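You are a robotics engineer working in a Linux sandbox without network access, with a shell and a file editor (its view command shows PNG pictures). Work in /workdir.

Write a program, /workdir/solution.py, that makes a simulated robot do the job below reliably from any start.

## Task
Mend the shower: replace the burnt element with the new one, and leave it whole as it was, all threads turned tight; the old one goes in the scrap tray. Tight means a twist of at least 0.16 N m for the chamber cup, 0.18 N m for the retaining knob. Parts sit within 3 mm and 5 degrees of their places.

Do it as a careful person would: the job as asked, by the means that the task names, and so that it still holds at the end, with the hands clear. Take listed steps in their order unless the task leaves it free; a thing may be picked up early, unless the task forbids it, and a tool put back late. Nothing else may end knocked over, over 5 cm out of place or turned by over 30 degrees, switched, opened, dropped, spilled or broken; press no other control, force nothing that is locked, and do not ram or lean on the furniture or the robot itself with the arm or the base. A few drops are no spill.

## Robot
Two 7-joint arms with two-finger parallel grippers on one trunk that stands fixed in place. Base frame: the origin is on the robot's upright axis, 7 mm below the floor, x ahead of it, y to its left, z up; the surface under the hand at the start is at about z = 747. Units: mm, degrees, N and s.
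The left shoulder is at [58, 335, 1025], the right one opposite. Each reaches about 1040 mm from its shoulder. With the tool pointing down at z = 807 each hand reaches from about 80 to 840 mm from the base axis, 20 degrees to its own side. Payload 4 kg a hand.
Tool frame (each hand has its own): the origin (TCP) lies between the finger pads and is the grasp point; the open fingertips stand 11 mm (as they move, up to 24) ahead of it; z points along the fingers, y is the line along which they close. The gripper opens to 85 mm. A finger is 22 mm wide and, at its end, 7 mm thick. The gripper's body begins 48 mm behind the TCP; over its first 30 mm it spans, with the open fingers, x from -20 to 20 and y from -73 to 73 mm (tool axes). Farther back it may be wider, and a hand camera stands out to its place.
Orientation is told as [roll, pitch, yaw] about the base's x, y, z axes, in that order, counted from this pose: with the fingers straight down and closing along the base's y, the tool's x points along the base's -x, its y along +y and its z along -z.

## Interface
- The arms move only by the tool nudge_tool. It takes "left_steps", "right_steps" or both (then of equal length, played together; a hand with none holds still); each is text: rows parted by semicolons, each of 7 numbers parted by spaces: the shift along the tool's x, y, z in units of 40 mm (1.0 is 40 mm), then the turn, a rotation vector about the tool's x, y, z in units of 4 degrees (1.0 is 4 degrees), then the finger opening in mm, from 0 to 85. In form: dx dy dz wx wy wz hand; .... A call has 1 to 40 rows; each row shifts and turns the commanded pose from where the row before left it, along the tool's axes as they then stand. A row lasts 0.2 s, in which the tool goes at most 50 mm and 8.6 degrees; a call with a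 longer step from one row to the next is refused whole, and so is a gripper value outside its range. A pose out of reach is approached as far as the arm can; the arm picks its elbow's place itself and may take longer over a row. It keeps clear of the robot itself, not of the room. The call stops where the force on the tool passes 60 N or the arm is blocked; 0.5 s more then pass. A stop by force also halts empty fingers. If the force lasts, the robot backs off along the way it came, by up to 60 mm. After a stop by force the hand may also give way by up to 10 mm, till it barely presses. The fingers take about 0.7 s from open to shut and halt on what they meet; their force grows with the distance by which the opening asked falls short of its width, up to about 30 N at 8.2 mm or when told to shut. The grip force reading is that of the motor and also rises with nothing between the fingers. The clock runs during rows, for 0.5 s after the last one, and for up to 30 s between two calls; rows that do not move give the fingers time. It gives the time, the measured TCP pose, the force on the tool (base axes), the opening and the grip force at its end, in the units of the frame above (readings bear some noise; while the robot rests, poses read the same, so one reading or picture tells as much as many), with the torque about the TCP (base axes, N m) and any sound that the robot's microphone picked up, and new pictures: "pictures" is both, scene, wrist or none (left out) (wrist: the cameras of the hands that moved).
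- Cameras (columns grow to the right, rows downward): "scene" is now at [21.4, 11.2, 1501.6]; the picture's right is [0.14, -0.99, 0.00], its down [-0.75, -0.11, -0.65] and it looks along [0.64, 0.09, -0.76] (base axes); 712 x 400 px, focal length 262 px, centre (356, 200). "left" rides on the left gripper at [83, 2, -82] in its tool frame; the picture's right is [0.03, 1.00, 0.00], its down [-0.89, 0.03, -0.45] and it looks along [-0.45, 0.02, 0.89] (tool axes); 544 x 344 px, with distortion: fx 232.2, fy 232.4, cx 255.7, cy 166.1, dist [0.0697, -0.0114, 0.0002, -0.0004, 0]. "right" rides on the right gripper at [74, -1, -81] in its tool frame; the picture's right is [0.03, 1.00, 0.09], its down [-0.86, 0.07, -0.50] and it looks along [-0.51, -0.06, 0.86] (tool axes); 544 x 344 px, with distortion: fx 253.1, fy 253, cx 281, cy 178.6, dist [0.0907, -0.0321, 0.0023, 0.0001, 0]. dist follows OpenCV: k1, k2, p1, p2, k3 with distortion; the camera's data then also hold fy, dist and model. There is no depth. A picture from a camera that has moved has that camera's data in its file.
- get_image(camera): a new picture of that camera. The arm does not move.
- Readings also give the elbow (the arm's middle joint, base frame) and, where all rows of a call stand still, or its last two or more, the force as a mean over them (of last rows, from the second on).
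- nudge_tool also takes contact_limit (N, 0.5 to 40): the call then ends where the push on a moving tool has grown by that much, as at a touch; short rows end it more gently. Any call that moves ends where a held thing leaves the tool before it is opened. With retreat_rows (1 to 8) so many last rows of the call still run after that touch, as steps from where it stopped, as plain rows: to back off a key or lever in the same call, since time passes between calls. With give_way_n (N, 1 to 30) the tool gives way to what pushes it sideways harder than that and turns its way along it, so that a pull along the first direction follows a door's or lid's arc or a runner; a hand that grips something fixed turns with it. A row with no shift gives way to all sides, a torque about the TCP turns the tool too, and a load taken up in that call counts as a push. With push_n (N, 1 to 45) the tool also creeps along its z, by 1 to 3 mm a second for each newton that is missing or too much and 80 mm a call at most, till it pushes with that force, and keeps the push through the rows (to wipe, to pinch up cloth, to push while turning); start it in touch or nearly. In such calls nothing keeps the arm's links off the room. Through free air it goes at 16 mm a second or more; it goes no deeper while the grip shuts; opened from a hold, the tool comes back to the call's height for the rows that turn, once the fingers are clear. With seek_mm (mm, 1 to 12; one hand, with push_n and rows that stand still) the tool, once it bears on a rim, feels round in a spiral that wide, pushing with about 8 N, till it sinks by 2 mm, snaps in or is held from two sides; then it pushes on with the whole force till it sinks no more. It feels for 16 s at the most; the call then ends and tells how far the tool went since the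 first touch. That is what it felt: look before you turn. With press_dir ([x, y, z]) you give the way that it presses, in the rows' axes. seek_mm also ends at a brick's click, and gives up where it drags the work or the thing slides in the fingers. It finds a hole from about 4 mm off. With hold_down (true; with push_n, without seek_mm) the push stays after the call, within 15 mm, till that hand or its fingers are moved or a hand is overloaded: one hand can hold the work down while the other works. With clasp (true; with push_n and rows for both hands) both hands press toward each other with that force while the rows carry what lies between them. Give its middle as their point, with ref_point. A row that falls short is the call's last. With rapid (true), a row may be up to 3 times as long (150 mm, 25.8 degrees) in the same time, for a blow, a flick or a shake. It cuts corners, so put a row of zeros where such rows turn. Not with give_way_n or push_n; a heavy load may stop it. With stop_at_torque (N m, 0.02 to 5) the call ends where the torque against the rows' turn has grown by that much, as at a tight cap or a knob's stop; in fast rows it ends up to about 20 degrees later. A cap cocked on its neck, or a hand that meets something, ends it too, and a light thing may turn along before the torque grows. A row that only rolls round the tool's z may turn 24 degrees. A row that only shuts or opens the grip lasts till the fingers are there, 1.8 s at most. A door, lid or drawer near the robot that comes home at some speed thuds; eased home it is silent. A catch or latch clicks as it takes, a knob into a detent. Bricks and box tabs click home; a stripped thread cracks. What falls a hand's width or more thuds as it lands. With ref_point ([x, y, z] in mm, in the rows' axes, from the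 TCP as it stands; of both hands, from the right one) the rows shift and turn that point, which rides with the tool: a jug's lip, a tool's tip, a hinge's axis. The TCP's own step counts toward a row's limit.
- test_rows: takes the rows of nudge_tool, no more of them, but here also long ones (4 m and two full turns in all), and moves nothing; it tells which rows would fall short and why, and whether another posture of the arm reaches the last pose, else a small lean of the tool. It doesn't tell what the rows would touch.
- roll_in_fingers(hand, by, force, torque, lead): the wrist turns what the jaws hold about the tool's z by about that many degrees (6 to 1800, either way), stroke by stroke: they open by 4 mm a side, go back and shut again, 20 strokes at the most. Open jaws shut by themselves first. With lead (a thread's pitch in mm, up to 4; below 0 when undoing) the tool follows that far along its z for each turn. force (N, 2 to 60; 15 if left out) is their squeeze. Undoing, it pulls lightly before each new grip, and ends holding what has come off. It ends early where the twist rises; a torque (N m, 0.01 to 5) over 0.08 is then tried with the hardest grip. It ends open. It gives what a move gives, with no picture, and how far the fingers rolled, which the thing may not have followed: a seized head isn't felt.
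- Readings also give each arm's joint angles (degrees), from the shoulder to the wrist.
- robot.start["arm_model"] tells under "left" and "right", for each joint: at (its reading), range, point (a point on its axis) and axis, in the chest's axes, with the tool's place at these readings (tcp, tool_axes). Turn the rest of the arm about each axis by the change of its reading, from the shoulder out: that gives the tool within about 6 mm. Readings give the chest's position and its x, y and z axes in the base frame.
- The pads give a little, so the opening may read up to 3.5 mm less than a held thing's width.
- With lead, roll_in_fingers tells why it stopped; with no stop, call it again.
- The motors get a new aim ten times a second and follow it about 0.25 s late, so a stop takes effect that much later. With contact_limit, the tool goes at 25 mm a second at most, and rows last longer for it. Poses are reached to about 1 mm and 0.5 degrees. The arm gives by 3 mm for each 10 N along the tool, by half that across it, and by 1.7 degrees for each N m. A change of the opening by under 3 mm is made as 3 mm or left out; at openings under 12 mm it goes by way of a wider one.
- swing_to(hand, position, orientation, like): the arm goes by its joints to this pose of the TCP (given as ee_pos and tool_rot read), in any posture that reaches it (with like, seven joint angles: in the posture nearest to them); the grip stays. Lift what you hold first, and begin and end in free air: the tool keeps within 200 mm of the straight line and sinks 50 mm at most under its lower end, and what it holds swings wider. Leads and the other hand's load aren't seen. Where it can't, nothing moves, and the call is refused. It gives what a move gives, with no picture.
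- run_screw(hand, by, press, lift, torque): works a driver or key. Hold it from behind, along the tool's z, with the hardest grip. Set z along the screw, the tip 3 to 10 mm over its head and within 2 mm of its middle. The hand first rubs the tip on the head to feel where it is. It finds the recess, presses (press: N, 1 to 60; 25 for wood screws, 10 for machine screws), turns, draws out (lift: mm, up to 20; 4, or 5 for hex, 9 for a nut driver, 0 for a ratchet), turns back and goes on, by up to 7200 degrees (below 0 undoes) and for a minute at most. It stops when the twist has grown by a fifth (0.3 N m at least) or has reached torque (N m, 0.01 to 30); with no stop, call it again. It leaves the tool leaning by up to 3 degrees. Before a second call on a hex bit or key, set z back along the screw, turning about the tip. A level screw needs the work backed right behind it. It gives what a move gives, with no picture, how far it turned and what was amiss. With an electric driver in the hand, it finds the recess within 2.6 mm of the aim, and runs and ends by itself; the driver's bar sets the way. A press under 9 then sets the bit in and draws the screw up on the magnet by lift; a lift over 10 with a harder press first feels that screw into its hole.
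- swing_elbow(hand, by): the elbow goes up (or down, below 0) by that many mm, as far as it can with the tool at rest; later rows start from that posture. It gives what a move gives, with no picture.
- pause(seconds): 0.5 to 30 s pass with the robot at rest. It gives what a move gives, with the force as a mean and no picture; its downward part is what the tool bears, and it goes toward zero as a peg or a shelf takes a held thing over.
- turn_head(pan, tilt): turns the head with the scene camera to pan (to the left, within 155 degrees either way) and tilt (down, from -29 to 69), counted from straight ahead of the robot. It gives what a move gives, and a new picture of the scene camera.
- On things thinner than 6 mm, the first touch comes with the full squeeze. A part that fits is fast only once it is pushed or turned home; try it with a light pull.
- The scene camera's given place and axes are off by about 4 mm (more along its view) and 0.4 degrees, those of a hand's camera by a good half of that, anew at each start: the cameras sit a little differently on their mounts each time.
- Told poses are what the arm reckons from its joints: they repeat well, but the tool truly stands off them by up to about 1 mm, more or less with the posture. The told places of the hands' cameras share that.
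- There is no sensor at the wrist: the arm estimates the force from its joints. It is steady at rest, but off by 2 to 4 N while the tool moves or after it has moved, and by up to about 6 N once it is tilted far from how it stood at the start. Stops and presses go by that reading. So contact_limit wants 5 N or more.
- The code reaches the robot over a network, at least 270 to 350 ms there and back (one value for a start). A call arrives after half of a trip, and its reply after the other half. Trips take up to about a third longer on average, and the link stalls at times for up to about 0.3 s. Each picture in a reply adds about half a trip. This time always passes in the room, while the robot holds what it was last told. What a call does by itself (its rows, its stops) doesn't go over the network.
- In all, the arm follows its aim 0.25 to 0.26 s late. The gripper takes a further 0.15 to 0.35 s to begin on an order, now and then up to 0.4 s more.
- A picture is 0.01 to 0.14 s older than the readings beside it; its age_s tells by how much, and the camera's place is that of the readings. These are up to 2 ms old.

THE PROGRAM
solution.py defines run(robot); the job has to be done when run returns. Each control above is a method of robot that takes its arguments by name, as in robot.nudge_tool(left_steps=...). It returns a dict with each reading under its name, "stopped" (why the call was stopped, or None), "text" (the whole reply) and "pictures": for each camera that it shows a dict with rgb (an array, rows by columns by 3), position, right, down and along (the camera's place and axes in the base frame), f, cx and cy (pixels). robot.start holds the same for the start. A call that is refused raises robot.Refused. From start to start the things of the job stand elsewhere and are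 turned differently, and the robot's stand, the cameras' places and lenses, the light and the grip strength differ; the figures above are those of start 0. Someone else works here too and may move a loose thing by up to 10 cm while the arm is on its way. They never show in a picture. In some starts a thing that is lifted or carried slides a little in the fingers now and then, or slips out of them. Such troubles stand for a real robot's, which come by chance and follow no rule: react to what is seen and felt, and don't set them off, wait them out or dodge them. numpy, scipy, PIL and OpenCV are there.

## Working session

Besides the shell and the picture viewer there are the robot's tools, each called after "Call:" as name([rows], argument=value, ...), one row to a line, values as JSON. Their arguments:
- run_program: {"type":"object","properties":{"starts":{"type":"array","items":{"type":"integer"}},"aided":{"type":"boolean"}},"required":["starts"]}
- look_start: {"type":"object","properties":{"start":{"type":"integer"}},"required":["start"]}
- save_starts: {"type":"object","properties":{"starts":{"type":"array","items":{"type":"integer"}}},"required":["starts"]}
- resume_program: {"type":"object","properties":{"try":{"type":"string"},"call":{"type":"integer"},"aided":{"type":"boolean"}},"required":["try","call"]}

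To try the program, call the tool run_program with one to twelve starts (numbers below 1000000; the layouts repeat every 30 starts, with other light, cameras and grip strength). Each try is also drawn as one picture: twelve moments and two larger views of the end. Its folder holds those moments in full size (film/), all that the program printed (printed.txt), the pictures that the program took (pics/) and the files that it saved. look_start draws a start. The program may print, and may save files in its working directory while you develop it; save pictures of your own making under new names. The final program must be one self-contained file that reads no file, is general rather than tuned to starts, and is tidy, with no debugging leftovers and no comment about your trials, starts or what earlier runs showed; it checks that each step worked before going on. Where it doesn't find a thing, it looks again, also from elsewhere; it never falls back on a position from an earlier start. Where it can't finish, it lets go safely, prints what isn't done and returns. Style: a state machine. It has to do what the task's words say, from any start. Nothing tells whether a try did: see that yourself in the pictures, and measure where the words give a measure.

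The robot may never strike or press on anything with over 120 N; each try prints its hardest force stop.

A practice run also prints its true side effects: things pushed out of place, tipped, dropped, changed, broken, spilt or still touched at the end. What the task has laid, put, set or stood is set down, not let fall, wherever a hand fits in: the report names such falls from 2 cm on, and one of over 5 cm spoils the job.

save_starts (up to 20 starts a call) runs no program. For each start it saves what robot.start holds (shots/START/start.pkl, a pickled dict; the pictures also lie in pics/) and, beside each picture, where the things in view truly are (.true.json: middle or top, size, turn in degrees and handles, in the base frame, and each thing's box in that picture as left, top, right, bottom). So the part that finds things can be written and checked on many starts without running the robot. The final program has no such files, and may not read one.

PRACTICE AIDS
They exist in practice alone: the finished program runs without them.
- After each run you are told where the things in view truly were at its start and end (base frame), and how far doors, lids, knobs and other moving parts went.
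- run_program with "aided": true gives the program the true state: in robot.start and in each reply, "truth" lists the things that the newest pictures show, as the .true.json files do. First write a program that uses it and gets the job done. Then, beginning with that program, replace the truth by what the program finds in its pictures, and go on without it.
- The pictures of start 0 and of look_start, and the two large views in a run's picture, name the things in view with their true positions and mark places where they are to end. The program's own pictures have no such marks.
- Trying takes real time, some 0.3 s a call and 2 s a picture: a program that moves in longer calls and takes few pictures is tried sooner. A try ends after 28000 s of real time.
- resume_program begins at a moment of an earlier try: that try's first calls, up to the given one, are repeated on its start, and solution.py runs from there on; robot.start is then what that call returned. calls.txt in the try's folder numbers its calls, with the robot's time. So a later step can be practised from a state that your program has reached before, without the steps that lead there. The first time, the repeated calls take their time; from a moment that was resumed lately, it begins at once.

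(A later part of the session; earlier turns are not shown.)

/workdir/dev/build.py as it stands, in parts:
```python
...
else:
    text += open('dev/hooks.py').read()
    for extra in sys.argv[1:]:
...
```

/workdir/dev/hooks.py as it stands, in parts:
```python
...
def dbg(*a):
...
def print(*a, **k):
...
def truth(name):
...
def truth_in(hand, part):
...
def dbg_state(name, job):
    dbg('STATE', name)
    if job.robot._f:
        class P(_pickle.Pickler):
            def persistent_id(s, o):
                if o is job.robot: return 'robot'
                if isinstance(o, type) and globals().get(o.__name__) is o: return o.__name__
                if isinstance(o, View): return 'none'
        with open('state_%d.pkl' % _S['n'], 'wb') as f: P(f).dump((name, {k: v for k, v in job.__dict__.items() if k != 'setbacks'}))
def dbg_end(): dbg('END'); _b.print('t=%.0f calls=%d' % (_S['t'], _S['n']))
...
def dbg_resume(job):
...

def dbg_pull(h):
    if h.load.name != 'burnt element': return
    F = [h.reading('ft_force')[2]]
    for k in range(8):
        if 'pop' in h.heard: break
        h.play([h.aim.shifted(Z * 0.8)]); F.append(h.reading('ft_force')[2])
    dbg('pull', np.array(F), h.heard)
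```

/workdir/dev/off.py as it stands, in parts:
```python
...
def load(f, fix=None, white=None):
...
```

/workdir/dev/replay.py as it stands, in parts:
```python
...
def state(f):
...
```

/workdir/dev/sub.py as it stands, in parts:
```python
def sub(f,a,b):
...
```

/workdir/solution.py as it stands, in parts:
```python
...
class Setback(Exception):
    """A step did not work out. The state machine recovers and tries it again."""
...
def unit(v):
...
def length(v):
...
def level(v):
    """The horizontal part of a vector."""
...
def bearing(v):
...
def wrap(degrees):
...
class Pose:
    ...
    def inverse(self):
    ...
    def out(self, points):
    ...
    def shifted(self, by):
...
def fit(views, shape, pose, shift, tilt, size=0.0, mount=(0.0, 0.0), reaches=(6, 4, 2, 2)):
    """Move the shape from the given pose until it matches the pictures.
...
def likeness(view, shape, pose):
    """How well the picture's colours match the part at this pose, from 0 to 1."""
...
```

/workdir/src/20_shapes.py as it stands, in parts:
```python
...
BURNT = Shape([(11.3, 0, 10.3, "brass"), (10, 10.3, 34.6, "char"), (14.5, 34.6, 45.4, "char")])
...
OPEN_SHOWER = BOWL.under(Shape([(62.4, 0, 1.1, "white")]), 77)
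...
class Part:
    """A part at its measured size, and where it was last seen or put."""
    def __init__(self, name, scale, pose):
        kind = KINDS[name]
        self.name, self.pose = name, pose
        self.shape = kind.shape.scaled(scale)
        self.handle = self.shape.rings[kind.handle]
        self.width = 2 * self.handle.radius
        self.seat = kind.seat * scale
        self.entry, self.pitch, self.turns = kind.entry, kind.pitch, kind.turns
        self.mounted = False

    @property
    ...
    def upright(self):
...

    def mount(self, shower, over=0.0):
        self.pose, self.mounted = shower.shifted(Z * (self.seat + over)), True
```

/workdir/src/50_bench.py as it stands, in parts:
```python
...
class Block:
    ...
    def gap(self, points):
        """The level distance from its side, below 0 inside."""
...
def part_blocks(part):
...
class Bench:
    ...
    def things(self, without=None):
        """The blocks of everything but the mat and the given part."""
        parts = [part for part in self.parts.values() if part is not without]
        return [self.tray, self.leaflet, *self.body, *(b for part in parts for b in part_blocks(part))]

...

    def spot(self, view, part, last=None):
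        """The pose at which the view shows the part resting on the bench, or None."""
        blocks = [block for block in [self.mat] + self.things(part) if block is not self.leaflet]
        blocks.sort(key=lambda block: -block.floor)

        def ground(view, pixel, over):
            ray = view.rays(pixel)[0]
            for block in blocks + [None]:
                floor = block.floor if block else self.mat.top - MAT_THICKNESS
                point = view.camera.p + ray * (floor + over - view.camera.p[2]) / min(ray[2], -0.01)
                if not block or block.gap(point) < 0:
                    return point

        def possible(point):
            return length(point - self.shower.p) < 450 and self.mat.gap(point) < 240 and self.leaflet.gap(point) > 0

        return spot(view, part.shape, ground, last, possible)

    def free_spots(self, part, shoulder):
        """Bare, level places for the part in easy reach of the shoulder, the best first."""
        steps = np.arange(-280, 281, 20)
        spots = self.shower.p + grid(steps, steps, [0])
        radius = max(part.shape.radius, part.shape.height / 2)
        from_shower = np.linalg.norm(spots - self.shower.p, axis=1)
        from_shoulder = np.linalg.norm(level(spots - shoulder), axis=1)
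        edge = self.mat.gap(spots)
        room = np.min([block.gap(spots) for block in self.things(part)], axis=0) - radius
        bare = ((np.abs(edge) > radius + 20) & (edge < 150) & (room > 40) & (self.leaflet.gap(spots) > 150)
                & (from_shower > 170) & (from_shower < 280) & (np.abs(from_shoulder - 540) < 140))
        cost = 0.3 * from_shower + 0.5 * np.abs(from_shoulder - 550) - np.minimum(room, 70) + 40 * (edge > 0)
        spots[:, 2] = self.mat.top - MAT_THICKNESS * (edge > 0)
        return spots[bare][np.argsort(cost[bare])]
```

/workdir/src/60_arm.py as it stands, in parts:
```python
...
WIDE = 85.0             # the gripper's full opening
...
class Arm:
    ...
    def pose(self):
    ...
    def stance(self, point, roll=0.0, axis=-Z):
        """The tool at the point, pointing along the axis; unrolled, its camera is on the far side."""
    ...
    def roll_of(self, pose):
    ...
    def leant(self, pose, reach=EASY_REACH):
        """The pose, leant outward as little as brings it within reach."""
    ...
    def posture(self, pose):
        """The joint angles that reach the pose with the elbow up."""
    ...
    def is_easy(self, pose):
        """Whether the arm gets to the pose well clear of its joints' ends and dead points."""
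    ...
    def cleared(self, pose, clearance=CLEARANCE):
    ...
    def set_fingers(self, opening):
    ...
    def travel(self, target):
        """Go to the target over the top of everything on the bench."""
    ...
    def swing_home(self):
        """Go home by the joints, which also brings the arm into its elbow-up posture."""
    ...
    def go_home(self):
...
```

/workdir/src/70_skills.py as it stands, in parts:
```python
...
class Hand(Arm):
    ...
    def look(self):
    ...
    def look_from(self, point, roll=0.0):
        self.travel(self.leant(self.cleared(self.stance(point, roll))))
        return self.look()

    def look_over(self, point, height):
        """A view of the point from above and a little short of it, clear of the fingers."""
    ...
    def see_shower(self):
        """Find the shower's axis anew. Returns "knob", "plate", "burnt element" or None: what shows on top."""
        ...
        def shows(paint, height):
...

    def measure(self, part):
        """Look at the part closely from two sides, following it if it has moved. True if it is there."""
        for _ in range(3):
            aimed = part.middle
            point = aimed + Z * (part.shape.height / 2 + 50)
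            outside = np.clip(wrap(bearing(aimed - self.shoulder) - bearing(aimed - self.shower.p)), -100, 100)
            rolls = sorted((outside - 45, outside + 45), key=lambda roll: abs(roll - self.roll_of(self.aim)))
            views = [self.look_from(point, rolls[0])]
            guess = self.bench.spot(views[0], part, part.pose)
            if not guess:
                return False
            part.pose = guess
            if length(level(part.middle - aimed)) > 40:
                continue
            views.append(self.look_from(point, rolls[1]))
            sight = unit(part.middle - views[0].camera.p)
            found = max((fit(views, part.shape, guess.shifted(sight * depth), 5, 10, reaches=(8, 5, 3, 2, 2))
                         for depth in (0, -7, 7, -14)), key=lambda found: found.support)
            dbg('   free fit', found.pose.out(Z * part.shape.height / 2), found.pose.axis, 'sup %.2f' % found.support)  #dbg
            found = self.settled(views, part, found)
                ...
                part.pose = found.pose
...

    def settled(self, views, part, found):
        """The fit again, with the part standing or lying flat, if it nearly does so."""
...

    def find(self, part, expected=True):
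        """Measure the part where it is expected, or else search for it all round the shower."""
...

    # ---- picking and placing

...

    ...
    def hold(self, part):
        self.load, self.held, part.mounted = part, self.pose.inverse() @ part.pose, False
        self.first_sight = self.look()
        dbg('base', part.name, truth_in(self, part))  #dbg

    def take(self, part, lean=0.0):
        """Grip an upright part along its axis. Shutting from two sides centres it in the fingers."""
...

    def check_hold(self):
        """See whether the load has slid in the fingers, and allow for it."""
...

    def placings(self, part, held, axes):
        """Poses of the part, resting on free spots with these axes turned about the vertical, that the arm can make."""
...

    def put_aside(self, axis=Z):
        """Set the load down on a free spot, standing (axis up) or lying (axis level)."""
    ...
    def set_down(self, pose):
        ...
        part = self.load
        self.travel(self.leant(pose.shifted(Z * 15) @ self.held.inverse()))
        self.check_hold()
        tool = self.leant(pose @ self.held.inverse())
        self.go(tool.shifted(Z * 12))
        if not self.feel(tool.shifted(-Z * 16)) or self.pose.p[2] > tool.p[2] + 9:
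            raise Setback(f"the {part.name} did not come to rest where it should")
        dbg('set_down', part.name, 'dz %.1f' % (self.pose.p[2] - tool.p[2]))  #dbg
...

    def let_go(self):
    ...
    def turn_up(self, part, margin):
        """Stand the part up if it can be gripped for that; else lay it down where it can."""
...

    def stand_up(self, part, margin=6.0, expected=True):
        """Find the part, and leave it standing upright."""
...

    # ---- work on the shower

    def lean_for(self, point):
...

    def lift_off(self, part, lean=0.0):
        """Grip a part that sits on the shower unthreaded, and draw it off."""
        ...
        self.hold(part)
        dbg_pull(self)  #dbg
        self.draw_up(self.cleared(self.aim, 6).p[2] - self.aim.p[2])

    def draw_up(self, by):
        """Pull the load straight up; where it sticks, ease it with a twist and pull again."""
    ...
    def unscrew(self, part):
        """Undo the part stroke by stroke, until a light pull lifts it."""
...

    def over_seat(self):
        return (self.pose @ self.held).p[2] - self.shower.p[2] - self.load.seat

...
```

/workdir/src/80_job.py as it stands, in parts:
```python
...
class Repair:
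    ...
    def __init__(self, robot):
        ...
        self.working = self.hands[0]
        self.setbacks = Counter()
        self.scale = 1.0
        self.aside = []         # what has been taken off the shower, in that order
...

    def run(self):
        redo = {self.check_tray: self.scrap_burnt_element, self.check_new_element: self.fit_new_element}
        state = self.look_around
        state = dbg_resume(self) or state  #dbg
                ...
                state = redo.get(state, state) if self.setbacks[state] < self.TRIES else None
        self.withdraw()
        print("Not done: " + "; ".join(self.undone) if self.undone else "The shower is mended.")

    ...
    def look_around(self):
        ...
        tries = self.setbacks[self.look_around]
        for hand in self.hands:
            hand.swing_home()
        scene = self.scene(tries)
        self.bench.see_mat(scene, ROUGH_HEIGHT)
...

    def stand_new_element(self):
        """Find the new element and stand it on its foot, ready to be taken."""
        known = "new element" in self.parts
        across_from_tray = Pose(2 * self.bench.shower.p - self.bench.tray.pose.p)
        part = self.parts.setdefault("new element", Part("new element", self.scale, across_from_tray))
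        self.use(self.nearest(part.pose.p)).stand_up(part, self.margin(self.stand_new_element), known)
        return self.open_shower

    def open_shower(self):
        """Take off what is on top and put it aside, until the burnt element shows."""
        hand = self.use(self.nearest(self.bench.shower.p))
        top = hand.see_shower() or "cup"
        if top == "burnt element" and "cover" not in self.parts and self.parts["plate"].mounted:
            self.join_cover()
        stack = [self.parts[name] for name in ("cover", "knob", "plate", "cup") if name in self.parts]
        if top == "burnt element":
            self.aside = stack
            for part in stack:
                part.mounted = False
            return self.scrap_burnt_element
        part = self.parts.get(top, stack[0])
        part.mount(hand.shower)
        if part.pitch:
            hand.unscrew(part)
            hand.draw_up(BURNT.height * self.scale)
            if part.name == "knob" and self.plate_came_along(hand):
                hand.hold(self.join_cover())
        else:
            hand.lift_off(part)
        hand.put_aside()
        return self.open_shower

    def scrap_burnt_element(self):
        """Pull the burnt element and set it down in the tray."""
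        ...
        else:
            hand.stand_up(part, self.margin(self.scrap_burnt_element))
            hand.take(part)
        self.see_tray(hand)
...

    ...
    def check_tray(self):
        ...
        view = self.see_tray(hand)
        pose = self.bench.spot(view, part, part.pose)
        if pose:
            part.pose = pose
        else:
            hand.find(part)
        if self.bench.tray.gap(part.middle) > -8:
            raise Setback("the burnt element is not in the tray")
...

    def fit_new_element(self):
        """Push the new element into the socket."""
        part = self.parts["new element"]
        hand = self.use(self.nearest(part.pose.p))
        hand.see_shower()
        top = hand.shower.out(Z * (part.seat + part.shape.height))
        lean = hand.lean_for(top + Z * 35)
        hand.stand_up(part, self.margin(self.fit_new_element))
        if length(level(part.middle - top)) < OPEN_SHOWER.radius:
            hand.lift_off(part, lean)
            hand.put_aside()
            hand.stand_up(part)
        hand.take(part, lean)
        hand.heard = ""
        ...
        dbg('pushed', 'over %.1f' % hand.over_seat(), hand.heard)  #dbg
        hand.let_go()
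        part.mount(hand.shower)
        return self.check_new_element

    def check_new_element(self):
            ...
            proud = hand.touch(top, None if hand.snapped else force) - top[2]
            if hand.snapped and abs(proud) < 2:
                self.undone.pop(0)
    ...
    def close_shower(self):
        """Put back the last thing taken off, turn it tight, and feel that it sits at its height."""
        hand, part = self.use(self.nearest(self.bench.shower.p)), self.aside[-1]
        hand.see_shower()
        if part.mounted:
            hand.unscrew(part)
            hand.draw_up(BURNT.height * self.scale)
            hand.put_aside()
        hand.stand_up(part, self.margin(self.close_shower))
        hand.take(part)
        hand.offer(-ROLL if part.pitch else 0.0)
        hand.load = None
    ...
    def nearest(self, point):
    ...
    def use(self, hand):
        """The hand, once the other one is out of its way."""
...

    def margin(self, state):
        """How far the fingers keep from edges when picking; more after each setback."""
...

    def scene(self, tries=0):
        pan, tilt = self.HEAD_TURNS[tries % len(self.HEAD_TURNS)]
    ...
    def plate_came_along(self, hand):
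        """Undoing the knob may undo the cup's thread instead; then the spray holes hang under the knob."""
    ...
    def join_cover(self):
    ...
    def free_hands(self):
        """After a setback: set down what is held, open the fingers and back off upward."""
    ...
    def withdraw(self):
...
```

```bash
cd /workdir && cat > /tmp/e2.py <<'EOF'
exec(open('dev/sub.py').read())
A='src/60_arm.py'; S='src/70_skills.py'; J='src/80_job.py'; B='src/50_bench.py'; P='src/20_shapes.py'
def cut(f, a, b, new):
    s=open(f).read(); i=s.index(a); j=s.index(b, i); open(f,'w').write(s[:i]+new+s[j:])
cut(S,'    def measure(self','    def settled(self','''    def measure(self, part, guess):
        """Look closely, from two sides, for the part at about this pose. True if it is there."""
        aimed = guess.out(Z * part.shape.height / 2)
        point = aimed + Z * (part.shape.height / 2 + 50)
        if self.posture(self.stance(point))[3] > 140:
            return False
        outside = np.clip(wrap(bearing(aimed - self.shoulder) - bearing(aimed - self.shower.p)), -90, 90)
        for spread in (45, 60):
            rolls = sorted((outside - spread, outside + spread), key=lambda roll: abs(roll - self.roll_of(self.aim)))
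            views = [self.look_from(point, rolls[0])]
            seen = self.bench.spot(views[0], part, guess, lambda place: length(level(place - aimed)) < 60)
            if not seen:
                continue
            views.append(self.look_from(point, rolls[1]))
            sight = unit(seen.out(Z * part.shape.height / 2) - views[0].camera.p)
            found = max((fit(views, part.shape, seen.shifted(sight * depth), 5, 10, reaches=(8, 5, 3, 2, 2))
                         for depth in (0, -7, 7, -14)), key=lambda found: found.support)
            dbg('   free fit', found.pose.out(Z * part.shape.height / 2), found.pose.axis, 'sup %.2f' % found.support)  #dbg
            found = self.settled(views, part, found)
            alike = np.mean([likeness(view, part.shape, found.pose) for view in views])
            dbg('measure', part.name, found.pose.out(Z * part.shape.height / 2), found.pose.axis, 'sup %.2f holes %d' % (found.support, found.holes), [round(likeness(view, part.shape, found.pose), 2) for view in views], truth(part.name))  #dbg
            if found.support > 0.5 and alike > 0.25 and (found.holes > 20 or not part.shape.sieve):
                part.pose, part.lost = found.pose, False
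                return True
        return False

''')
cut(S,'    def find(self','    # ---- picking and placing','')
cut(S,'    def stand_up(self','    # ---- work on the shower','')
sub(S,'''        self.travel(self.leant(self.cleared(self.stance(point, roll))))
        return self.look()''','''        self.travel(self.leant(self.cleared(self.stance(point, roll))))
        if self.opening < WIDE:
            self.set_fingers(WIDE)
        return self.look()''')
sub(S,"        dbg_pull(self)  #dbg\n","")
sub(S,"        self.first_sight = self.look()\n","        self.first_sight = self.look()  #dbg\n")
cut(S,'    def check_hold(self','    def placings(self','')
s=open(S).read().replace("        self.check_hold()\n","        dbg_hold(self)  #dbg\n"); open(S,'w').write(s)
sub(S,'''        self.travel(self.leant(pose.shifted(Z * 15) @ self.held.inverse()))
        dbg_hold(self)  #dbg
        tool = self.leant(pose @ self.held.inverse())
''','''        tool = self.leant(pose @ self.held.inverse())
        self.travel(self.leant(tool.shifted(Z * 15)))
        dbg_hold(self)  #dbg
''')
sub(S,'''    def over_seat(self):''','''    def take_off(self, part):
        """Take the top part off the shower."""
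        part.mount(self.shower)
        if part.pitch:
            self.unscrew(part)
            self.draw_up(BURNT.height * self.scale)
        else:
            self.lift_off(part)

    def over_seat(self):''')
sub(P,"        self.mounted = False\n","        self.mounted = self.lost = False\n")
sub(P,'''    def mount(self, shower, over=0.0):
        self.pose, self.mounted = shower.shifted(Z * (self.seat + over)), True''','''    def mount(self, shower):
        self.pose, self.mounted, self.lost = shower.shifted(Z * self.seat), True, False''')
sub(B,'''part for part in self.parts.values() if part is not without]''','''part for part in self.parts.values() if part is not without and not part.lost]''')
sub(B,'''    def spot(self, view, part, last=None):
        """The pose at which the view shows the part resting on the bench, or None."""
''','''    def spot(self, view, part, last=None, wanted=lambda point: True):
        """The pose at which the view shows the part resting on the bench, or None."""
        others = [other for other in self.parts.values() if other is not part and not other.lost]
        taken = [self.leaflet, *(block for other in others for block in part_blocks(other))]
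''')
sub(B,'''            return length(point - self.shower.p) < 450 and self.mat.gap(point) < 240 and self.leaflet.gap(point) > 0
''','''            return (wanted(point) and length(point - self.shower.p) < 450 and self.mat.gap(point) < 240
                    and all(block.gap(point) > 0 for block in taken))
''')
sub(B,'''    def free_spots(self''','''    def lookouts(self):
        """Places from over which the hands' cameras see all round the shower."""
        return [self.shower.p + [x, y, 0] for x in (-20, 120) for y in (-190, 0, 190)]

    def free_spots(self''')
cut(J,'    def stand_new_element','    def scrap_burnt_element','''    def stand_new_element(self):
        """Find the new element and stand it on its foot, ready to be taken."""
        if "new element" not in self.parts:
            away_from_tray = unit(self.bench.shower.p - self.bench.tray.pose.p)
            self.parts["new element"] = Part("new element", self.scale, self.bench.shower.shifted(away_from_tray * 200))
            self.parts["new element"].lost = True
        self.stand_up(self.parts["new element"])
        return self.open_shower

    def open_shower(self):
        """Take off what is on top and put it aside, until the burnt element shows."""
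        top = self.use(self.nearest(self.bench.shower.p)).see_shower() or "cup"
        if top == "burnt element" and "cover" not in self.parts and self.parts["plate"].mounted:
            self.join_cover().lost = True
        stack = [self.parts[name] for name in ("cover", "knob", "plate", "cup", "burnt element") if name in self.parts]
        part = self.parts.get(top, stack[0])
        part.mount(self.working.shower)
        self.aside = stack[:stack.index(part)]
        for dropped in [part for part in self.aside if part.lost]:
            self.stand_up(dropped)
        if top == "burnt element":
            return self.scrap_burnt_element
        hand = self.use(self.nearest(self.bench.shower.p))
        hand.take_off(part)
        if part.name == "knob" and self.plate_came_along(hand):
            hand.hold(self.join_cover())
        hand.put_aside()
        return self.open_shower

''')
sub(J,'''            hand.stand_up(part, self.margin(self.scrap_burnt_element))
            hand.take(part)''','''            self.stand_up(part)
            self.use(hand).take(part)''')
sub(J,'''        pose = self.bench.spot(view, part, part.pose)
''','''        pose = self.bench.spot(view, part, part.pose, lambda place: self.bench.tray.gap(place) < 0)
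''')
sub(J,"            hand.find(part)\n","            self.find(part)\n")
cut(J,'    def fit_new_element','        hand.take(part, lean)','''    def fit_new_element(self):
        """Push the new element into the socket."""
        part = self.parts["new element"]
        if part.mounted and self.working.snapped:
            return self.check_new_element
        self.use(self.nearest(part.pose.p)).see_shower()
        hand = self.stand_up(part)
        if length(level(part.middle - hand.shower.p)) < OPEN_SHOWER.radius:
            hand.lift_off(part, hand.lean_for(part.grip_point + Z * 35))
            hand.put_aside()
            hand = self.stand_up(part)
        lean = hand.lean_for(hand.shower.out(Z * (part.seat + part.shape.height + 35)))
''')
sub(J,'''        hand.let_go()
        part.mount(hand.shower)
        return self.check_new_element''','''        part.mount(hand.shower)
        hand.let_go()
        return self.check_new_element''')
sub(J,"abs(proud) < 2:","abs(proud) < 3:")
sub(J,'''        hand, part = self.use(self.nearest(self.bench.shower.p)), self.aside[-1]
        hand.see_shower()
        if part.mounted:
            hand.unscrew(part)
            hand.draw_up(BURNT.height * self.scale)
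            hand.put_aside()
        hand.stand_up(part, self.margin(self.close_shower))
        hand.take(part)
''','''        hand, part = self.use(self.nearest(self.bench.shower.p)), self.aside[-1]
        if not part.lost:
            hand.see_shower()
        if part.mounted:
            hand.take_off(part)
            hand.put_aside()
        hand = self.stand_up(part, hand)
        hand.take(part)
''')
cut(J,'    def margin(self','    def scene(self','''    def hand_for(self, point, preferred=None):
        """The preferred hand if the point is well within its reach, else the nearest one."""
        if preferred and preferred.is_easy(preferred.stance(point)) and not preferred.lean_for(point + Z * 120):
            return self.use(preferred)
        return self.use(self.nearest(point))

    def find(self, part, preferred=None):
        """Measure the part where it is expected, or else search all round. Returns the hand over it."""
        hand = self.hand_for(part.pose.p, preferred)
        if not part.lost and hand.measure(part, part.pose):
            return hand
        part.lost, mistaken = True, []
        for point in sorted(self.bench.lookouts(), key=lambda point: length(point - part.pose.p)):
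            view = self.hand_for(point, preferred).look_over(point, 200)
            for _ in range(3):
                guess = self.bench.spot(view, part, None, lambda place: all(
                    length(level(place - wrong)) > 30 for wrong in mistaken))
                if not guess:
                    break
                if self.hand_for(guess.p, preferred).measure(part, guess):
                    return self.working
                mistaken.append(guess.out(Z * part.shape.height / 2))
        raise Setback(f"the {part.name} is nowhere to be seen")

    def stand_up(self, part, preferred=None):
        """Find the part and leave it standing upright. Returns the hand over it."""
        margin = 6.0 + 5.0 * (self.setbacks[self.state] % 3)    # of the fingers from edges
        for _ in range(5):
            hand = self.find(part, preferred)
            if part.upright:
                return hand
            hand.turn_up(part, margin)
        raise Setback(f"the {part.name} won't stand up")

''')
sub(J,'''            self.stand_up(part)
            self.use(hand).take(part)''','''            self.stand_up(part, hand)
            self.use(hand).take(part)''')
cut(J,'        state = self.look_around','        self.withdraw()','''        self.state = dbg_resume(self) or self.state  #dbg
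        while self.state:
            dbg_state(self.state.__name__, self)  #dbg
            try:
                self.state = self.state()
            except (Setback, self.robot.Refused) as trouble:
                print(f"{self.state.__name__}: {trouble}")
                self.setbacks[self.state] += 1
                self.free_hands()
                given_up = self.setbacks[self.state] >= self.TRIES
                self.state = None if given_up else redo.get(self.state, self.state)
''')
sub(J,"        self.setbacks = Counter()\n","        self.state = self.look_around\n        self.setbacks = Counter()\n")
sub(J,'''        for hand in self.hands:
            try:
                hand.go_home()''','''        for hand in self.hands:
            try:
                hand.go_home() if self.parts else hand.swing_home()''')
H='dev/hooks.py'
cut(H,'def dbg_pull(h)',"    dbg('pull'","def dbg_hold(h):\n    h.look(); dbg('hold', h.load.name, truth_in(h, h.load))\n#")
sub(H,"if k != 'setbacks'","if k not in ('setbacks', 'state')")
EOF
python3 /tmp/e2.py && python3 dev/build.py && python3 -m pyflakes solution.py 2>&1 | head
```

```text
1654 lines
python3.13: No module named pyflakes
```

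```bash
cd /workdir && cat > /tmp/e3.py <<'EOF'
exec(open('dev/sub.py').read())
J='src/80_job.py'
sub(J,'''        top = self.use(self.nearest(self.bench.shower.p)).see_shower() or "cup"
''','''        cup = self.parts.get("cup")
        top = (self.use(self.nearest(self.bench.shower.p)).see_shower()
               or ("cup" if cup and (cup.mounted or cup.lost) else "burnt element"))
''')
EOF
python3 /tmp/e3.py; cat >> dev/sub.py <<'EOF'
def cut(f, a, b, new):
    s=open(f).read(); i=s.index(a); j=s.index(b, i); open(f,'w').write(s[:i]+new+s[j:])
A='src/60_arm.py'; S='src/70_skills.py'; J='src/80_job.py'; B='src/50_bench.py'; P='src/20_shapes.py'; V='src/30_vision.py'; F='src/40_finding.py'; H='dev/hooks.py'
EOF
python3 dev/build.py; nproc
```

```text
1656 lines
2
```

Call:
run_program(starts=[100,101,102,103,104,105,106,107,109,110,118,129], aided=true)

```text
start 100: the program ran to its end; ended at 502 s after 214 calls; force stops 0; side effects: shower burnt was dropped, not set down; picture: runs/022_start100/film.png
truly, at the start (base frame, mm): spray plate middle [642.0, -81.0, 853.0], turned -70.0 degrees; new element middle [598.0, -318.0, 773.0], turned -169.0 degrees; retaining knob middle [642.0, -81.0, 885.0], turned -70.0 degrees; scrap tray top [764.0, 147.0, 764.0], turned 34.0 degrees; clamped shower body middle [661.0, -74.0, 797.0], turned -70.0 degrees
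truly, at the end (base frame, mm): spray plate middle [642.0, -80.0, 853.0], turned 103.0 degrees; retaining knob middle [642.0, -81.0, 885.0], turned 74.0 degrees; burnt element middle [799.0, 168.0, 777.0], turned -147.0 degrees; scrap tray top [764.0, 147.0, 764.0], turned 34.0 degrees
The cover took a twist of 0.46 N m.
The shower is mended.
t=501 calls=214

start 101: the program ran to its end; ended at 681 s after 277 calls; force stops 0; side effects: shower burnt was dropped, not set down; picture: runs/022_start101/film.png
truly, at the start (base frame, mm): spray plate middle [656.0, -22.0, 846.0], turned -83.0 degrees; new element middle [664.0, -204.0, 762.0], turned -154.0 degrees; retaining knob middle [656.0, -22.0, 879.0], turned -83.0 degrees; scrap tray top [788.0, 213.0, 752.0], turned 95.0 degrees; clamped shower body middle [677.0, -19.0, 787.0], turned -83.0 degrees
truly, at the end (base frame, mm): spray plate middle [717.0, -262.0, 768.0], turned -92.0 degrees; new element middle [596.0, -202.0, 771.0], turned 127.0 degrees; chamber cup middle [406.0, 29.0, 776.0], turned 110.0 degrees; retaining knob middle [477.0, 17.0, 750.0], turned 113.0 degrees; burnt element middle [785.0, 239.0, 766.0], turned -36.0 degrees; scrap tray top [788.0, 213.0, 752.0], turned 95.0 degrees
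scrap_burnt_element: the burnt element did not come to rest where it should
freeing the left hand: the burnt element did not come to rest where it should
scrap_burnt_element: the burnt element lies where it can't be gripped
scrap_burnt_element: the burnt element lies where it can't be gripped
scrap_burnt_element: the burnt element lies where it can't be gripped
scrap_burnt_element: the burnt element lies where it can't be gripped
Not done: take the burnt element out and put it in the scrap tray; fit the new element; leave the shower closed and tight
t=681 calls=277

start 102: the program ran to its end; ended at 772 s after 364 calls; force stops 0; side effects: shower burnt was dropped, not set down; picture: runs/022_start102/film.png
truly, at the start (base frame, mm): spray plate middle [624.0, 31.0, 844.0], turned -77.0 degrees; new element middle [573.0, -208.0, 761.0], turned -82.0 degrees; retaining knob middle [624.0, 31.0, 877.0], turned -77.0 degrees; scrap tray top [725.0, 265.0, 752.0], turned -130.0 degrees
truly, at the end (base frame, mm): spray plate middle [624.0, 31.0, 844.0], turned 5.0 degrees; retaining knob middle [624.0, 31.0, 877.0], turned -1.0 degrees; burnt element middle [697.0, 259.0, 765.0], turned 165.0 degrees; scrap tray top [725.0, 265.0, 752.0], turned -130.0 degrees; scrap tray middle [725.0, 265.0, 759.0], turned -130.0 degrees
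scrap_burnt_element: the burnt element did not come to rest where it should
freeing the left hand: the burnt element did not come to rest where it should
scrap_burnt_element: the burnt element did not come to rest where it should
freeing the left hand: the burnt element did not come to rest where it should
scrap_burnt_element: the burnt element did not come to rest where it should
freeing the left hand: the burnt element did not come to rest where it should
The cover took a twist of 0.62 N m.
The shower is mended.
t=772 calls=364

start 103: the program ran to its end; ended at 1613 s after 736 calls; force stops 0; side effects: shower burnt was dropped, not set down; picture: runs/022_start103/film.png
truly, at the start (base frame, mm): spray plate middle [680.0, -33.0, 859.0], turned -95.0 degrees; new element middle [733.0, -178.0, 775.0], turned -122.0 degrees; retaining knob middle [680.0, -33.0, 893.0], turned -95.0 degrees; scrap tray top [777.0, 211.0, 765.0], turned -176.0 degrees
truly, at the end (base frame, mm): spray plate middle [681.0, -34.0, 859.0], turned 121.0 degrees; retaining knob middle [680.0, -33.0, 893.0], turned -75.0 degrees; burnt element middle [752.0, 187.0, 779.0], turned -56.0 degrees; scrap tray top [776.0, 211.0, 765.0], turned -176.0 degrees
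scrap_burnt_element: the burnt element did not come to rest where it should
freeing the left hand: the burnt element did not come to rest where it should
scrap_burnt_element: the burnt element did not come to rest where it should
freeing the left hand: the burnt element did not come to rest where it should
scrap_burnt_element: the burnt element lies where it can't be gripped
scrap_burnt_element: the burnt element did not come to rest where it should
freeing the left hand: the burnt element did not come to rest where it should
The cup took a twist of 0.50 N m.
The knob took a twist of 0.45 N m.
The shower is mended.
t=1613 calls=736

start 104: the program ran to its end; ended at 860 s after 366 calls; force stops 0; side effects: shower burnt was dropped, not set down; picture: runs/022_start104/film.png
truly, at the start (base frame, mm): spray plate middle [629.0, 70.0, 848.0], turned -102.0 degrees; new element middle [598.0, -82.0, 769.0], turned -10.0 degrees; retaining knob middle [629.0, 70.0, 880.0], turned -102.0 degrees; scrap tray top [737.0, 274.0, 760.0], turned -11.0 degrees; clamped shower body middle [649.0, 66.0, 792.0], turned -102.0 degrees
truly, at the end (base frame, mm): spray plate middle [410.0, -92.0, 763.0], turned -128.0 degrees; new element middle [549.0, -90.0, 778.0], turned 140.0 degrees; chamber cup middle [429.0, 67.0, 781.0], turned 66.0 degrees; retaining knob middle [570.0, 228.0, 769.0], turned 156.0 degrees; burnt element middle [722.0, 275.0, 781.0], turned -42.0 degrees; scrap tray top [737.0, 274.0, 760.0], turned -11.0 degrees; scrap tray middle [737.0, 274.0, 767.0], turned -11.0 degrees
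scrap_burnt_element: the burnt element did not come to rest where it should
freeing the left hand: the burnt element did not come to rest where it should
scrap_burnt_element: the burnt element did not come to rest where it should
freeing the left hand: the burnt element did not come to rest where it should
scrap_burnt_element: the burnt element did not come to rest where it should
freeing the left hand: the burnt element did not come to rest where it should
scrap_burnt_element: the burnt element lies where it can't be gripped
scrap_burnt_element: the burnt element did not come to rest where it should
freeing the left hand: the burnt element did not come to rest where it should
Not done: take the burnt element out and put it in the scrap tray; fit the new element; leave the shower closed and tight
t=860 calls=366

start 105: the program ran to its end; ended at 562 s after 266 calls; force stops 0; side effects: shower burnt was dropped, not set down; picture: runs/022_start105/film.png
truly, at the start (base frame, mm): spray plate middle [602.0, 11.0, 849.0], turned -80.0 degrees; new element middle [649.0, -226.0, 760.0], turned -87.0 degrees; retaining knob middle [602.0, 11.0, 885.0], turned -80.0 degrees; scrap tray top [729.0, 215.0, 750.0], turned 78.0 degrees; clamped shower body middle [623.0, 14.0, 787.0], turned -80.0 degrees; scrap tray middle [729.0, 215.0, 757.0], turned 78.0 degrees
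truly, at the end (base frame, mm): spray plate middle [380.0, -111.0, 772.0], turned 70.0 degrees; new element middle [582.0, -169.0, 770.0], turned -81.0 degrees; retaining knob middle [380.0, -111.0, 808.0], turned 71.0 degrees; burnt element middle [713.0, 217.0, 774.0], turned 175.0 degrees; scrap tray top [729.0, 215.0, 750.0], turned 78.0 degrees
scrap_burnt_element: the burnt element did not come to rest where it should
freeing the left hand: the burnt element did not come to rest where it should
scrap_burnt_element: the burnt element slipped out of the fingers
scrap_burnt_element: the burnt element did not come to rest where it should
freeing the left hand: the burnt element did not come to rest where it should
scrap_burnt_element: the burnt element did not come to rest where it should
freeing the left hand: the burnt element did not come to rest where it should
scrap_burnt_element: the burnt element did not come to rest where it should
freeing the left hand: the burnt element did not come to rest where it should
Not done: take the burnt element out and put it in the scrap tray; fit the new element; leave the shower closed and tight
t=562 calls=266

start 106: the program ran to its end; ended at 974 s after 400 calls; force stops 0; side effects: shower burnt was dropped, not set down; picture: runs/022_start106/film.png
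truly, at the start (base frame, mm): spray plate middle [628.0, -26.0, 839.0], turned -79.0 degrees; new element middle [700.0, -160.0, 758.0], turned -129.0 degrees; retaining knob middle [628.0, -26.0, 872.0], turned -79.0 degrees; scrap tray top [760.0, 223.0, 749.0], turned -62.0 degrees; clamped shower body middle [648.0, -22.0, 783.0], turned -79.0 degrees
truly, at the end (base frame, mm): spray plate middle [627.0, -27.0, 839.0], turned -126.0 degrees; new element middle [628.0, -26.0, 827.0], turned 155.0 degrees; chamber cup middle [628.0, -26.0, 843.0], turned 117.0 degrees; retaining knob middle [628.0, -26.0, 872.0], turned 80.0 degrees; burnt element middle [790.0, 215.0, 762.0], turned 110.0 degrees; scrap tray top [761.0, 224.0, 749.0], turned -61.0 degrees
look_around: the scrap tray is not in view
look_around: the scrap tray is not in view
The cup took a twist of 0.44 N m.
The knob took a twist of 0.43 N m.
The shower is mended.
t=974 calls=400

start 107: the program ran to its end; ended at 581 s after 277 calls; force stops 0; side effects: shower burnt was dropped, not set down; picture: runs/022_start107/film.png
truly, at the start (base frame, mm): spray plate middle [618.0, 35.0, 851.0], turned -104.0 degrees; new element middle [571.0, -217.0, 768.0], turned -46.0 degrees; retaining knob middle [618.0, 35.0, 885.0], turned -104.0 degrees; scrap tray top [696.0, 266.0, 759.0], turned -40.0 degrees; clamped shower body middle [638.0, 30.0, 793.0], turned -104.0 degrees; scrap tray middle [696.0, 266.0, 766.0], turned -40.0 degrees
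truly, at the end (base frame, mm): spray plate middle [419.0, -87.0, 779.0], turned 45.0 degrees; new element middle [578.0, -145.0, 778.0], turned -77.0 degrees; retaining knob middle [419.0, -87.0, 812.0], turned 46.0 degrees; burnt element middle [735.0, 258.0, 772.0], turned -157.0 degrees; scrap tray top [696.0, 266.0, 759.0], turned -40.0 degrees; scrap tray middle [696.0, 266.0, 766.0], turned -40.0 degrees
scrap_burnt_element: the burnt element did not come to rest where it should
freeing the left hand: the burnt element did not come to rest where it should
scrap_burnt_element: the burnt element slipped out of the fingers
scrap_burnt_element: the burnt element did not come to rest where it should
freeing the left hand: the burnt element did not come to rest where it should
scrap_burnt_element: the burnt element did not come to rest where it should
freeing the left hand: the burnt element did not come to rest where it should
scrap_burnt_element: the burnt element did not come to rest where it should
freeing the left hand: the burnt element did not come to rest where it should
Not done: take the burnt element out and put it in the scrap tray; fit the new element; leave the shower closed and tight
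t=581 calls=277

start 109: the program ran to its end; ended at 319 s after 136 calls; force stops 0; side effects: none; picture: runs/022_start109/film.png
truly, at the start (base frame, mm): spray plate middle [646.0, -33.0, 837.0], turned -110.0 degrees; new element middle [718.0, -204.0, 758.0], turned -143.0 degrees; retaining knob middle [646.0, -33.0, 869.0], turned -110.0 degrees; scrap tray top [790.0, 202.0, 749.0], turned -103.0 degrees; clamped shower body middle [664.0, -39.0, 782.0], turned -110.0 degrees
truly, at the end (base frame, mm): spray plate middle [646.0, -33.0, 837.0], turned -110.0 degrees; new element middle [718.0, -204.0, 758.0], turned -143.0 degrees; retaining knob middle [646.0, -33.0, 869.0], turned -110.0 degrees; scrap tray top [790.0, 202.0, 749.0], turned -103.0 degrees
look_around: what the right camera shows is not the closed shower
look_around: what the right camera shows is not the closed shower
look_around: what the right camera shows is not the closed shower
look_around: what the right camera shows is not the closed shower
look_around: what the right camera shows is not the closed shower
Not done: take the burnt element out and put it in the scrap tray; fit the new element; leave the shower closed and tight
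t=319 calls=136

start 110: the program ran to its end; ended at 956 s after 409 calls; force stops 0; side effects: shower burnt was dropped, not set down; picture: runs/022_start110/film.png
truly, at the start (base frame, mm): spray plate middle [674.0, -29.0, 841.0], turned -84.0 degrees; new element middle [678.0, -184.0, 759.0], turned -120.0 degrees; retaining knob middle [674.0, -29.0, 874.0], turned -84.0 degrees; scrap tray top [759.0, 189.0, 750.0], turned 93.0 degrees; clamped shower body middle [694.0, -27.0, 783.0], turned -84.0 degrees
truly, at the end (base frame, mm): spray plate middle [675.0, -28.0, 841.0], turned -73.0 degrees; chamber cup middle [674.0, -28.0, 844.0], turned -30.0 degrees; retaining knob middle [494.0, 10.0, 748.0], turned 171.0 degrees; burnt element middle [758.0, 221.0, 763.0], turned -31.0 degrees; scrap tray top [760.0, 189.0, 750.0], turned 93.0 degrees
The cup took a twist of 0.43 N m.
close_shower: the knob lies where it can't be gripped
close_shower: the knob lies where it can't be gripped
close_shower: the knob lies where it can't be gripped
close_shower: the knob lies where it can't be gripped
close_shower: the knob lies where it can't be gripped
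Not done: leave the shower closed and tight
t=956 calls=409

start 118: the program ran to its end; ended at 136 s after 63 calls; force stops 0; side effects: none; picture: runs/022_start118/film.png
truly, at the start (base frame, mm): spray plate middle [596.0, -140.0, 845.0], turned -82.0 degrees; new element middle [650.0, -237.0, 757.0], turned -169.0 degrees; retaining knob middle [596.0, -140.0, 880.0], turned -82.0 degrees; scrap tray top [733.0, 95.0, 747.0], turned 120.0 degrees; clamped shower body middle [617.0, -137.0, 784.0], turned -82.0 degrees
truly, at the end (base frame, mm): spray plate middle [596.0, -140.0, 845.0], turned -82.0 degrees; new element middle [650.0, -237.0, 757.0], turned -169.0 degrees; retaining knob middle [596.0, -140.0, 880.0], turned -82.0 degrees; scrap tray top [733.0, 95.0, 747.0], turned 120.0 degrees; clamped shower body middle [617.0, -137.0, 784.0], turned -82.0 degrees
stand_new_element: the new element lies where it can't be gripped
stand_new_element: the new element lies where it can't be gripped
stand_new_element: the new element lies where it can't be gripped
stand_new_element: the new element lies where it can't be gripped
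stand_new_element: the new element lies where it can't be gripped
Not done: take the burnt element out and put it in the scrap tray; fit the new element; leave the shower closed and tight
t=136 calls=63

start 129: the program ran to its end; ended at 322 s after 136 calls; force stops 0; side effects: none; picture: runs/022_start129/film.png
truly, at the start (base frame, mm): spray plate middle [636.0, -45.0, 839.0], turned -76.0 degrees; new element middle [484.0, -208.0, 744.0], turned 166.0 degrees; retaining knob middle [636.0, -45.0, 873.0], turned -76.0 degrees; scrap tray top [706.0, 186.0, 746.0], turned 85.0 degrees; clamped shower body middle [656.0, -40.0, 781.0], turned -76.0 degrees; scrap tray middle [706.0, 186.0, 753.0], turned 85.0 degrees
truly, at the end (base frame, mm): spray plate middle [636.0, -45.0, 839.0], turned -76.0 degrees; new element middle [484.0, -208.0, 744.0], turned 166.0 degrees; retaining knob middle [636.0, -45.0, 873.0], turned -76.0 degrees; scrap tray top [706.0, 186.0, 746.0], turned 85.0 degrees
look_around: what the right camera shows is not the closed shower
look_around: what the right camera shows is not the closed shower
look_around: what the right camera shows is not the closed shower
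look_around: what the right camera shows is not the closed shower
look_around: what the right camera shows is not the closed shower
Not done: take the burnt element out and put it in the scrap tray; fit the new element; leave the shower closed and tight
t=321 calls=136
```

```bash
cd /workdir && grep -n "STATE" runs/022_start100/log.txt | cut -c1-60; a=$(grep "STATE scrap" runs/022_start100/log.txt | head -1 | sed 's/\[\([0-9]*\).*/\1/'); dev/l 022_start100 $((a+5)) $((a+26)) | grep -v guess | cut -c1-200
```

```text
1:[0 0] STATE look_around
61:[30 75] STATE stand_new_element
147:[68 162] STATE open_shower
202:[102 246] STATE open_shower
211:[107 256] STATE scrap_burnt_element
246:[127 306] STATE check_tray
255:[129 313] STATE fit_new_element
307:[156 368] STATE check_new_element
316:[161 377] STATE close_shower
400:[209 490] STATE check_shower
[112 271]   . get_image {'camera': 'left'}
[112 271] see_shower [-0.04 -0.07  0.72] sup 1.00 holes 0 T:[661.0, -74.0, 797.0] yaw -70.0 tilt 0 z [760.0, 834.0] size 142.0
[112 271] shows char [np.float32(0.81169975), np.float32(0.8858221)]
[113 273]   . nudge l 1  p [642.4, -81.7, 948.1] r [7.0, 1.4, -135.2] F [-0.9, -1.0, 0.8] Tz 0.02 w 47.3 0.1 j [46, 62, 48, 30, -42, 90, -68] 
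[114 277]   . nudge l 15  p [642.1, -81.3, 890.1] r [0.1, 4.0, 144.8] F [-0.7, -0.2, -1.3] Tz 0.1 w 47.3 0.0 j [43, 65, 38, 30, -35, 87, 10] 
[114 277]    track [ 0.19  0.26 -0.69] [-0.08  0.06  0.06]
[115 279]   . nudge l 10 {'contact_limit': 6.0} p [642.6, -81.6, 859.8] r [0.1, 4.0, 144.9] F [-0.5, -1.3, 0.8] Tz 0.09 w 47.3 0.1 j [44, 66, 38, 33, -35, 83, 11] 
[116 282]   . nudge l 1  p [642.7, -81.6, 860.6] r [0.1, 4.0, 144.9] F [-0.9, -1.8, 1.1] Tz 0.1 w 26.8 34.0 j [44, 66, 38, 33, -35, 83, 11] 
[116 282] shut burnt element w-width -0.8 off [-2.09  0.39 20.33]
[117 282]   . get_image {'camera': 'left'}
[117 282] base burnt element T: off(tool) [-0.26 -0.12  0.16] tilt 0/0
[118 284]   . nudge l 5 {'contact_limit': 12.0} p [642.9, -81.3, 875.4] r [0.1, 4.0, 144.9] F [-0.7, -0.7, -0.7] Tz -0.02 w 26.8 33.8 j [44, 66, 38, 32, -34, 85, 10]  heard: pop
[119 287]   . nudge l 13  p [741.0, 152.3, 990.8] r [0.2, 8.7, 165.3] F [-1.8, -0.7, -0.8] Tz 0.07 w 26.8 34.3 j [24, 56, 40, 31, -35, 90, 10] 
[119 287]    track [ 0.2   0.58 -0.28] [-0.24 -0.14 -0.06]
[120 289]   . nudge l 1  p [741.0, 152.2, 991.1] r [0.2, 8.7, 165.3] F [-1.8, -0.8, -0.6] Tz 0.07 w 84.7 0.0 j [24, 56, 40, 31, -35, 90, 10]  heard: thud
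[121 289]   . get_image {'camera': 'left'}
[121 289] tray [763.36 146.58 776.08] [61.33 47.94] True T:[764.0, 147.0, 770.0] yaw 34.0 tilt 0 z [760.0, 781.0] size 123.0
[122 297]   . nudge l 30  p [762.9, 146.3, 819.3] r [-4.5, -1.7, 24.8] F [-1.5, -0.8, -0.1] Tz 0.03 w 84.7 0.0 j [19, 70, 25, 30, -27, 79, 149] 
[122 297]    track [0.13 0.04 0.18] [-0.01 -0.33 -0.  ]
[123 297]   . get_image {'camera': 'left'}
[123 297] hold burnt element T: off(tool) [-38.51   7.96  22.71] tilt 86/7
[124 298]   . nudge l 1  p [762.8, 147.1, 816.2] r [-4.3, -1.2, 24.8] F [-0.7, -0.9, 0.1] Tz 0.05 w 84.7 0.0 j [19, 70, 25, 29, -27, 80, 149] 
[124 298]    track [0.03 0.84 0.08] [-0.16 -0.28  0.  ]
[125 302]   . nudge l 15 {'contact_limit': 6.0} p [764.1, 146.1, 794.7] r [-3.8, -1.0, 24.8] F [-1.3, -2.0, 2.1] Tz 0.04 w 85.1 0.6 j [19, 72, 25, 28, -26, 79, 149] CONTACT
[125 302] set_down burnt element dz -9.4
[126 304]   . nudge l 1  p [764.0, 145.6, 795.0] r [-3.9, -1.1, 24.8] F [-1.4, -1.5, 1.1] Tz 0.0 w 85.1 0.4 j [19, 72, 25, 28, -26, 79, 149] 
[127 306]   . nudge l 3  p [763.1, 145.7, 829.8] r [-3.9, -1.1, 24.8] F [-0.7, -0.6, -1.1] Tz 0.07 w 84.7 0.1 j [18, 70, 24, 26, -26, 83, 148] 
[127 306]    track [ 0.33 -0.6   0.1 ] [ 0.16 -0.01  0.01]
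[127 306] STATE check_tray
[128 313]   . nudge l 33  p [750.1, 150.4, 991.3] r [0.0, 9.4, 165.6] F [-1.8, -1.1, 1.7] Tz -0.02 w 84.7 0.1 j [22, 58, 38, 28, -33, 90, 9] 
[128 313]    track [1.25 0.04 0.22] [0.03 0.1  0.21]
[129 313]   . get_image {'camera': 'left'}
[129 313] tray [763.44 146.82 776.08] [61.52 48.  ] True T:[764.0, 147.0, 770.0] yaw 34.0 tilt 0 z [760.0, 781.0] size 123.0
[129 313] STATE fit_new_element
[130 317]   . nudge l 15  p [420.4, 419.7, 1029.5] r [0.0, 0.1, -166.1] F [0.4, -1.5, -0.3] Tz 0.03 w 84.7 0.0 j [31, 14, 57, 100, -12, 73, 14] 
[130 317]    track [ 0.37 -0.28 -0.2 ] [ 0.02 -0.1  -0.14]
[131 321]   . nudge r 15  p [643.5, -81.2, 946.8] r [0.5, -0.4, 123.1] F [-0.3, -1.7, 0.0] Tz -0.08 w 85.1 0.1 j [40, 56, 53, 47, -42, 92, -61] 
[131 321]    track [ 1.07 -1.03 -1.37] [ 0.06  0.64 -0.11]
[132 321]   . get_image {'camera': 'right'}
[133 325]   . nudge r 8  p [643.9, -81.0, 946.7] r [-0.1, 0.0, -76.8] F [-1.8, 1.9, -0.5] Tz 0.1 w 85.1 0.0 j [6, 60, -58, 45, 47, 92, 60] 
```

```bash
cd /workdir && a=$(grep "STATE scrap" runs/022_start102/log.txt | head -1 | sed 's/\[\([0-9]*\).*/\1/'); dev/l 022_start102 $((a+8)) $((a+26)) | grep -v guess | cut -c1-200
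```

```text
[116 273]   . nudge l 1  p [624.2, 30.3, 852.2] r [-0.2, 0.0, 151.9] F [1.5, -0.3, -0.5] Tz 0.18 w 27.4 33.8 j [44, 58, 42, 56, -35, 76, 19] 
[116 273] shut burnt element w-width -1.1 off [-0.34  0.27 21.72]
[117 273]   . get_image {'camera': 'left'}
[117 273] base burnt element T: off(tool) [-0.17 -0.45 -0.52] tilt 0/0
[118 276]   . nudge l 6 {'contact_limit': 12.0} p [624.1, 29.5, 868.0] r [-0.2, 0.0, 151.9] F [0.8, -0.4, -4.4] Tz 0.12 w 27.4 34.0 j [44, 58, 42, 55, -35, 78, 18]  heard: pop
[119 279]   . nudge l 13  p [705.9, 263.6, 978.8] r [0.1, 0.0, 173.8] F [0.8, -2.6, -1.9] Tz 0.16 w 27.4 34.1 j [18, 56, 46, 37, -37, 96, 14] 
[119 279]    track [ 0.1   0.03 -0.3 ] [-0.1   0.01 -0.33]
[120 281]   . nudge l 1  p [705.9, 263.4, 979.0] r [0.2, 0.0, 173.8] F [0.8, -2.6, -2.0] Tz 0.15 w 84.7 0.1 j [18, 56, 46, 37, -37, 96, 14]  heard: thud
[121 281]   . get_image {'camera': 'left'}
[121 281] tray [724.48 265.2  764.1 ] [61.59 50.51] True T:[725.0, 265.0, 759.0] yaw -130.0 tilt 0 z [748.0, 769.0] size 122.0
[122 288]   . nudge l 29  p [724.5, 265.3, 809.5] r [-0.2, -0.1, -43.3] F [-0.9, -1.6, -1.7] Tz 0.16 w 84.7 0.1 j [23, 69, 57, 49, -53, 82, -120] 
[122 288]    track [ 0.22 -0.18  0.39] [-0.07 -0.07 -0.2 ]
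[123 288]   . get_image {'camera': 'left'}
[123 288] hold burnt element T: off(tool) [ 13.7  -14.2   13.81] tilt 0/0
[124 290]   . nudge l 1  p [725.0, 265.5, 805.4] r [-0.2, 0.0, -43.3] F [-0.1, -1.8, -2.2] Tz 0.18 w 84.7 0.1 j [23, 69, 57, 49, -53, 81, -120] 
[124 290]    track [ 0.72  0.02 -0.71] [ 0.   0.  -0.2]
[125 293]   . nudge l 14 {'contact_limit': 6.0} p [724.1, 265.1, 778.0] r [-0.2, 0.0, -43.2] F [0.1, -2.2, 0.1] Tz 0.05 w 84.7 0.1 j [23, 71, 56, 50, -53, 78, -120] 
[125 293] PRINT scrap_burnt_element: the burnt element did not come to rest where it should
[126 296]   . nudge l 9  p [563.7, 189.7, 805.0] r [-0.1, -0.1, -58.0] F [0.8, -2.2, -1.5] Tz 0.11 w 84.7 0.0 j [46, 55, 57, 90, -50, 63, -98] 
[126 296]    track [-0.38 -0.53 -0.11] [-0.03 -0.14  0.2 ]
[127 296]   . get_image {'camera': 'left'}
[127 296] hold burnt element T: off(tool) [-11.47 159.26   9.02] tilt 0/0
[128 297]   . nudge l 1  p [563.9, 189.7, 801.4] r [-0.2, 0.0, -58.0] F [0.9, -1.1, -1.2] Tz 0.15 w 84.7 0.0 j [46, 56, 57, 90, -51, 63, -98] 
[128 297]    track [-0.18 -0.53 -0.71] [ 0.  -0.   0.2]
[129 301]   . nudge l 14 {'contact_limit': 6.0} p [563.6, 190.2, 773.4] r [-0.2, 0.0, -58.0] F [1.9, -2.3, -1.0] Tz 0.08 w 84.7 0.0 j [45, 58, 55, 91, -53, 60, -97] 
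[129 301] PRINT freeing the left hand: the burnt element did not come to rest where it should
[130 302]   . nudge l 1  p [563.7, 190.0, 773.9] r [-0.2, -0.1, -58.0] F [2.0, -2.1, -1.2] Tz 0.08 w 84.7 0.2 j [45, 58, 55, 91, -53, 60, -97] 
[131 303]   . nudge l 3  p [564.1, 189.5, 808.9] r [-0.2, -0.1, -58.0] F [1.5, -1.6, -1.7] Tz 0.05 w 84.7 0.1 j [46, 55, 57, 90, -50, 64, -99] 
[131 303]    track [ 0.02 -0.73 -0.21] [-0.08 -0.05  0.2 ]
[131 303] STATE scrap_burnt_element
[132 308]   . nudge l 21  p [623.0, 30.1, 940.1] r [0.1, -0.2, -128.0] F [0.0, -0.8, -2.7] Tz 0.31 w 84.7 0.0 j [43, 55, 45, 48, -36, 88, -63] 
[132 308]    track [-0.81 -0.19 -0.17] [-0.22  0.04 -0.  ]
[133 308]   . get_image {'camera': 'left'}
[134 312]   . nudge l 8  p [623.2, 29.8, 940.1] r [-0.1, -0.1, 71.9] F [0.6, -0.4, -2.6] Tz 0.16 w 84.7 0.1 j [12, 60, -56, 45, 46, 90, 60] 
```

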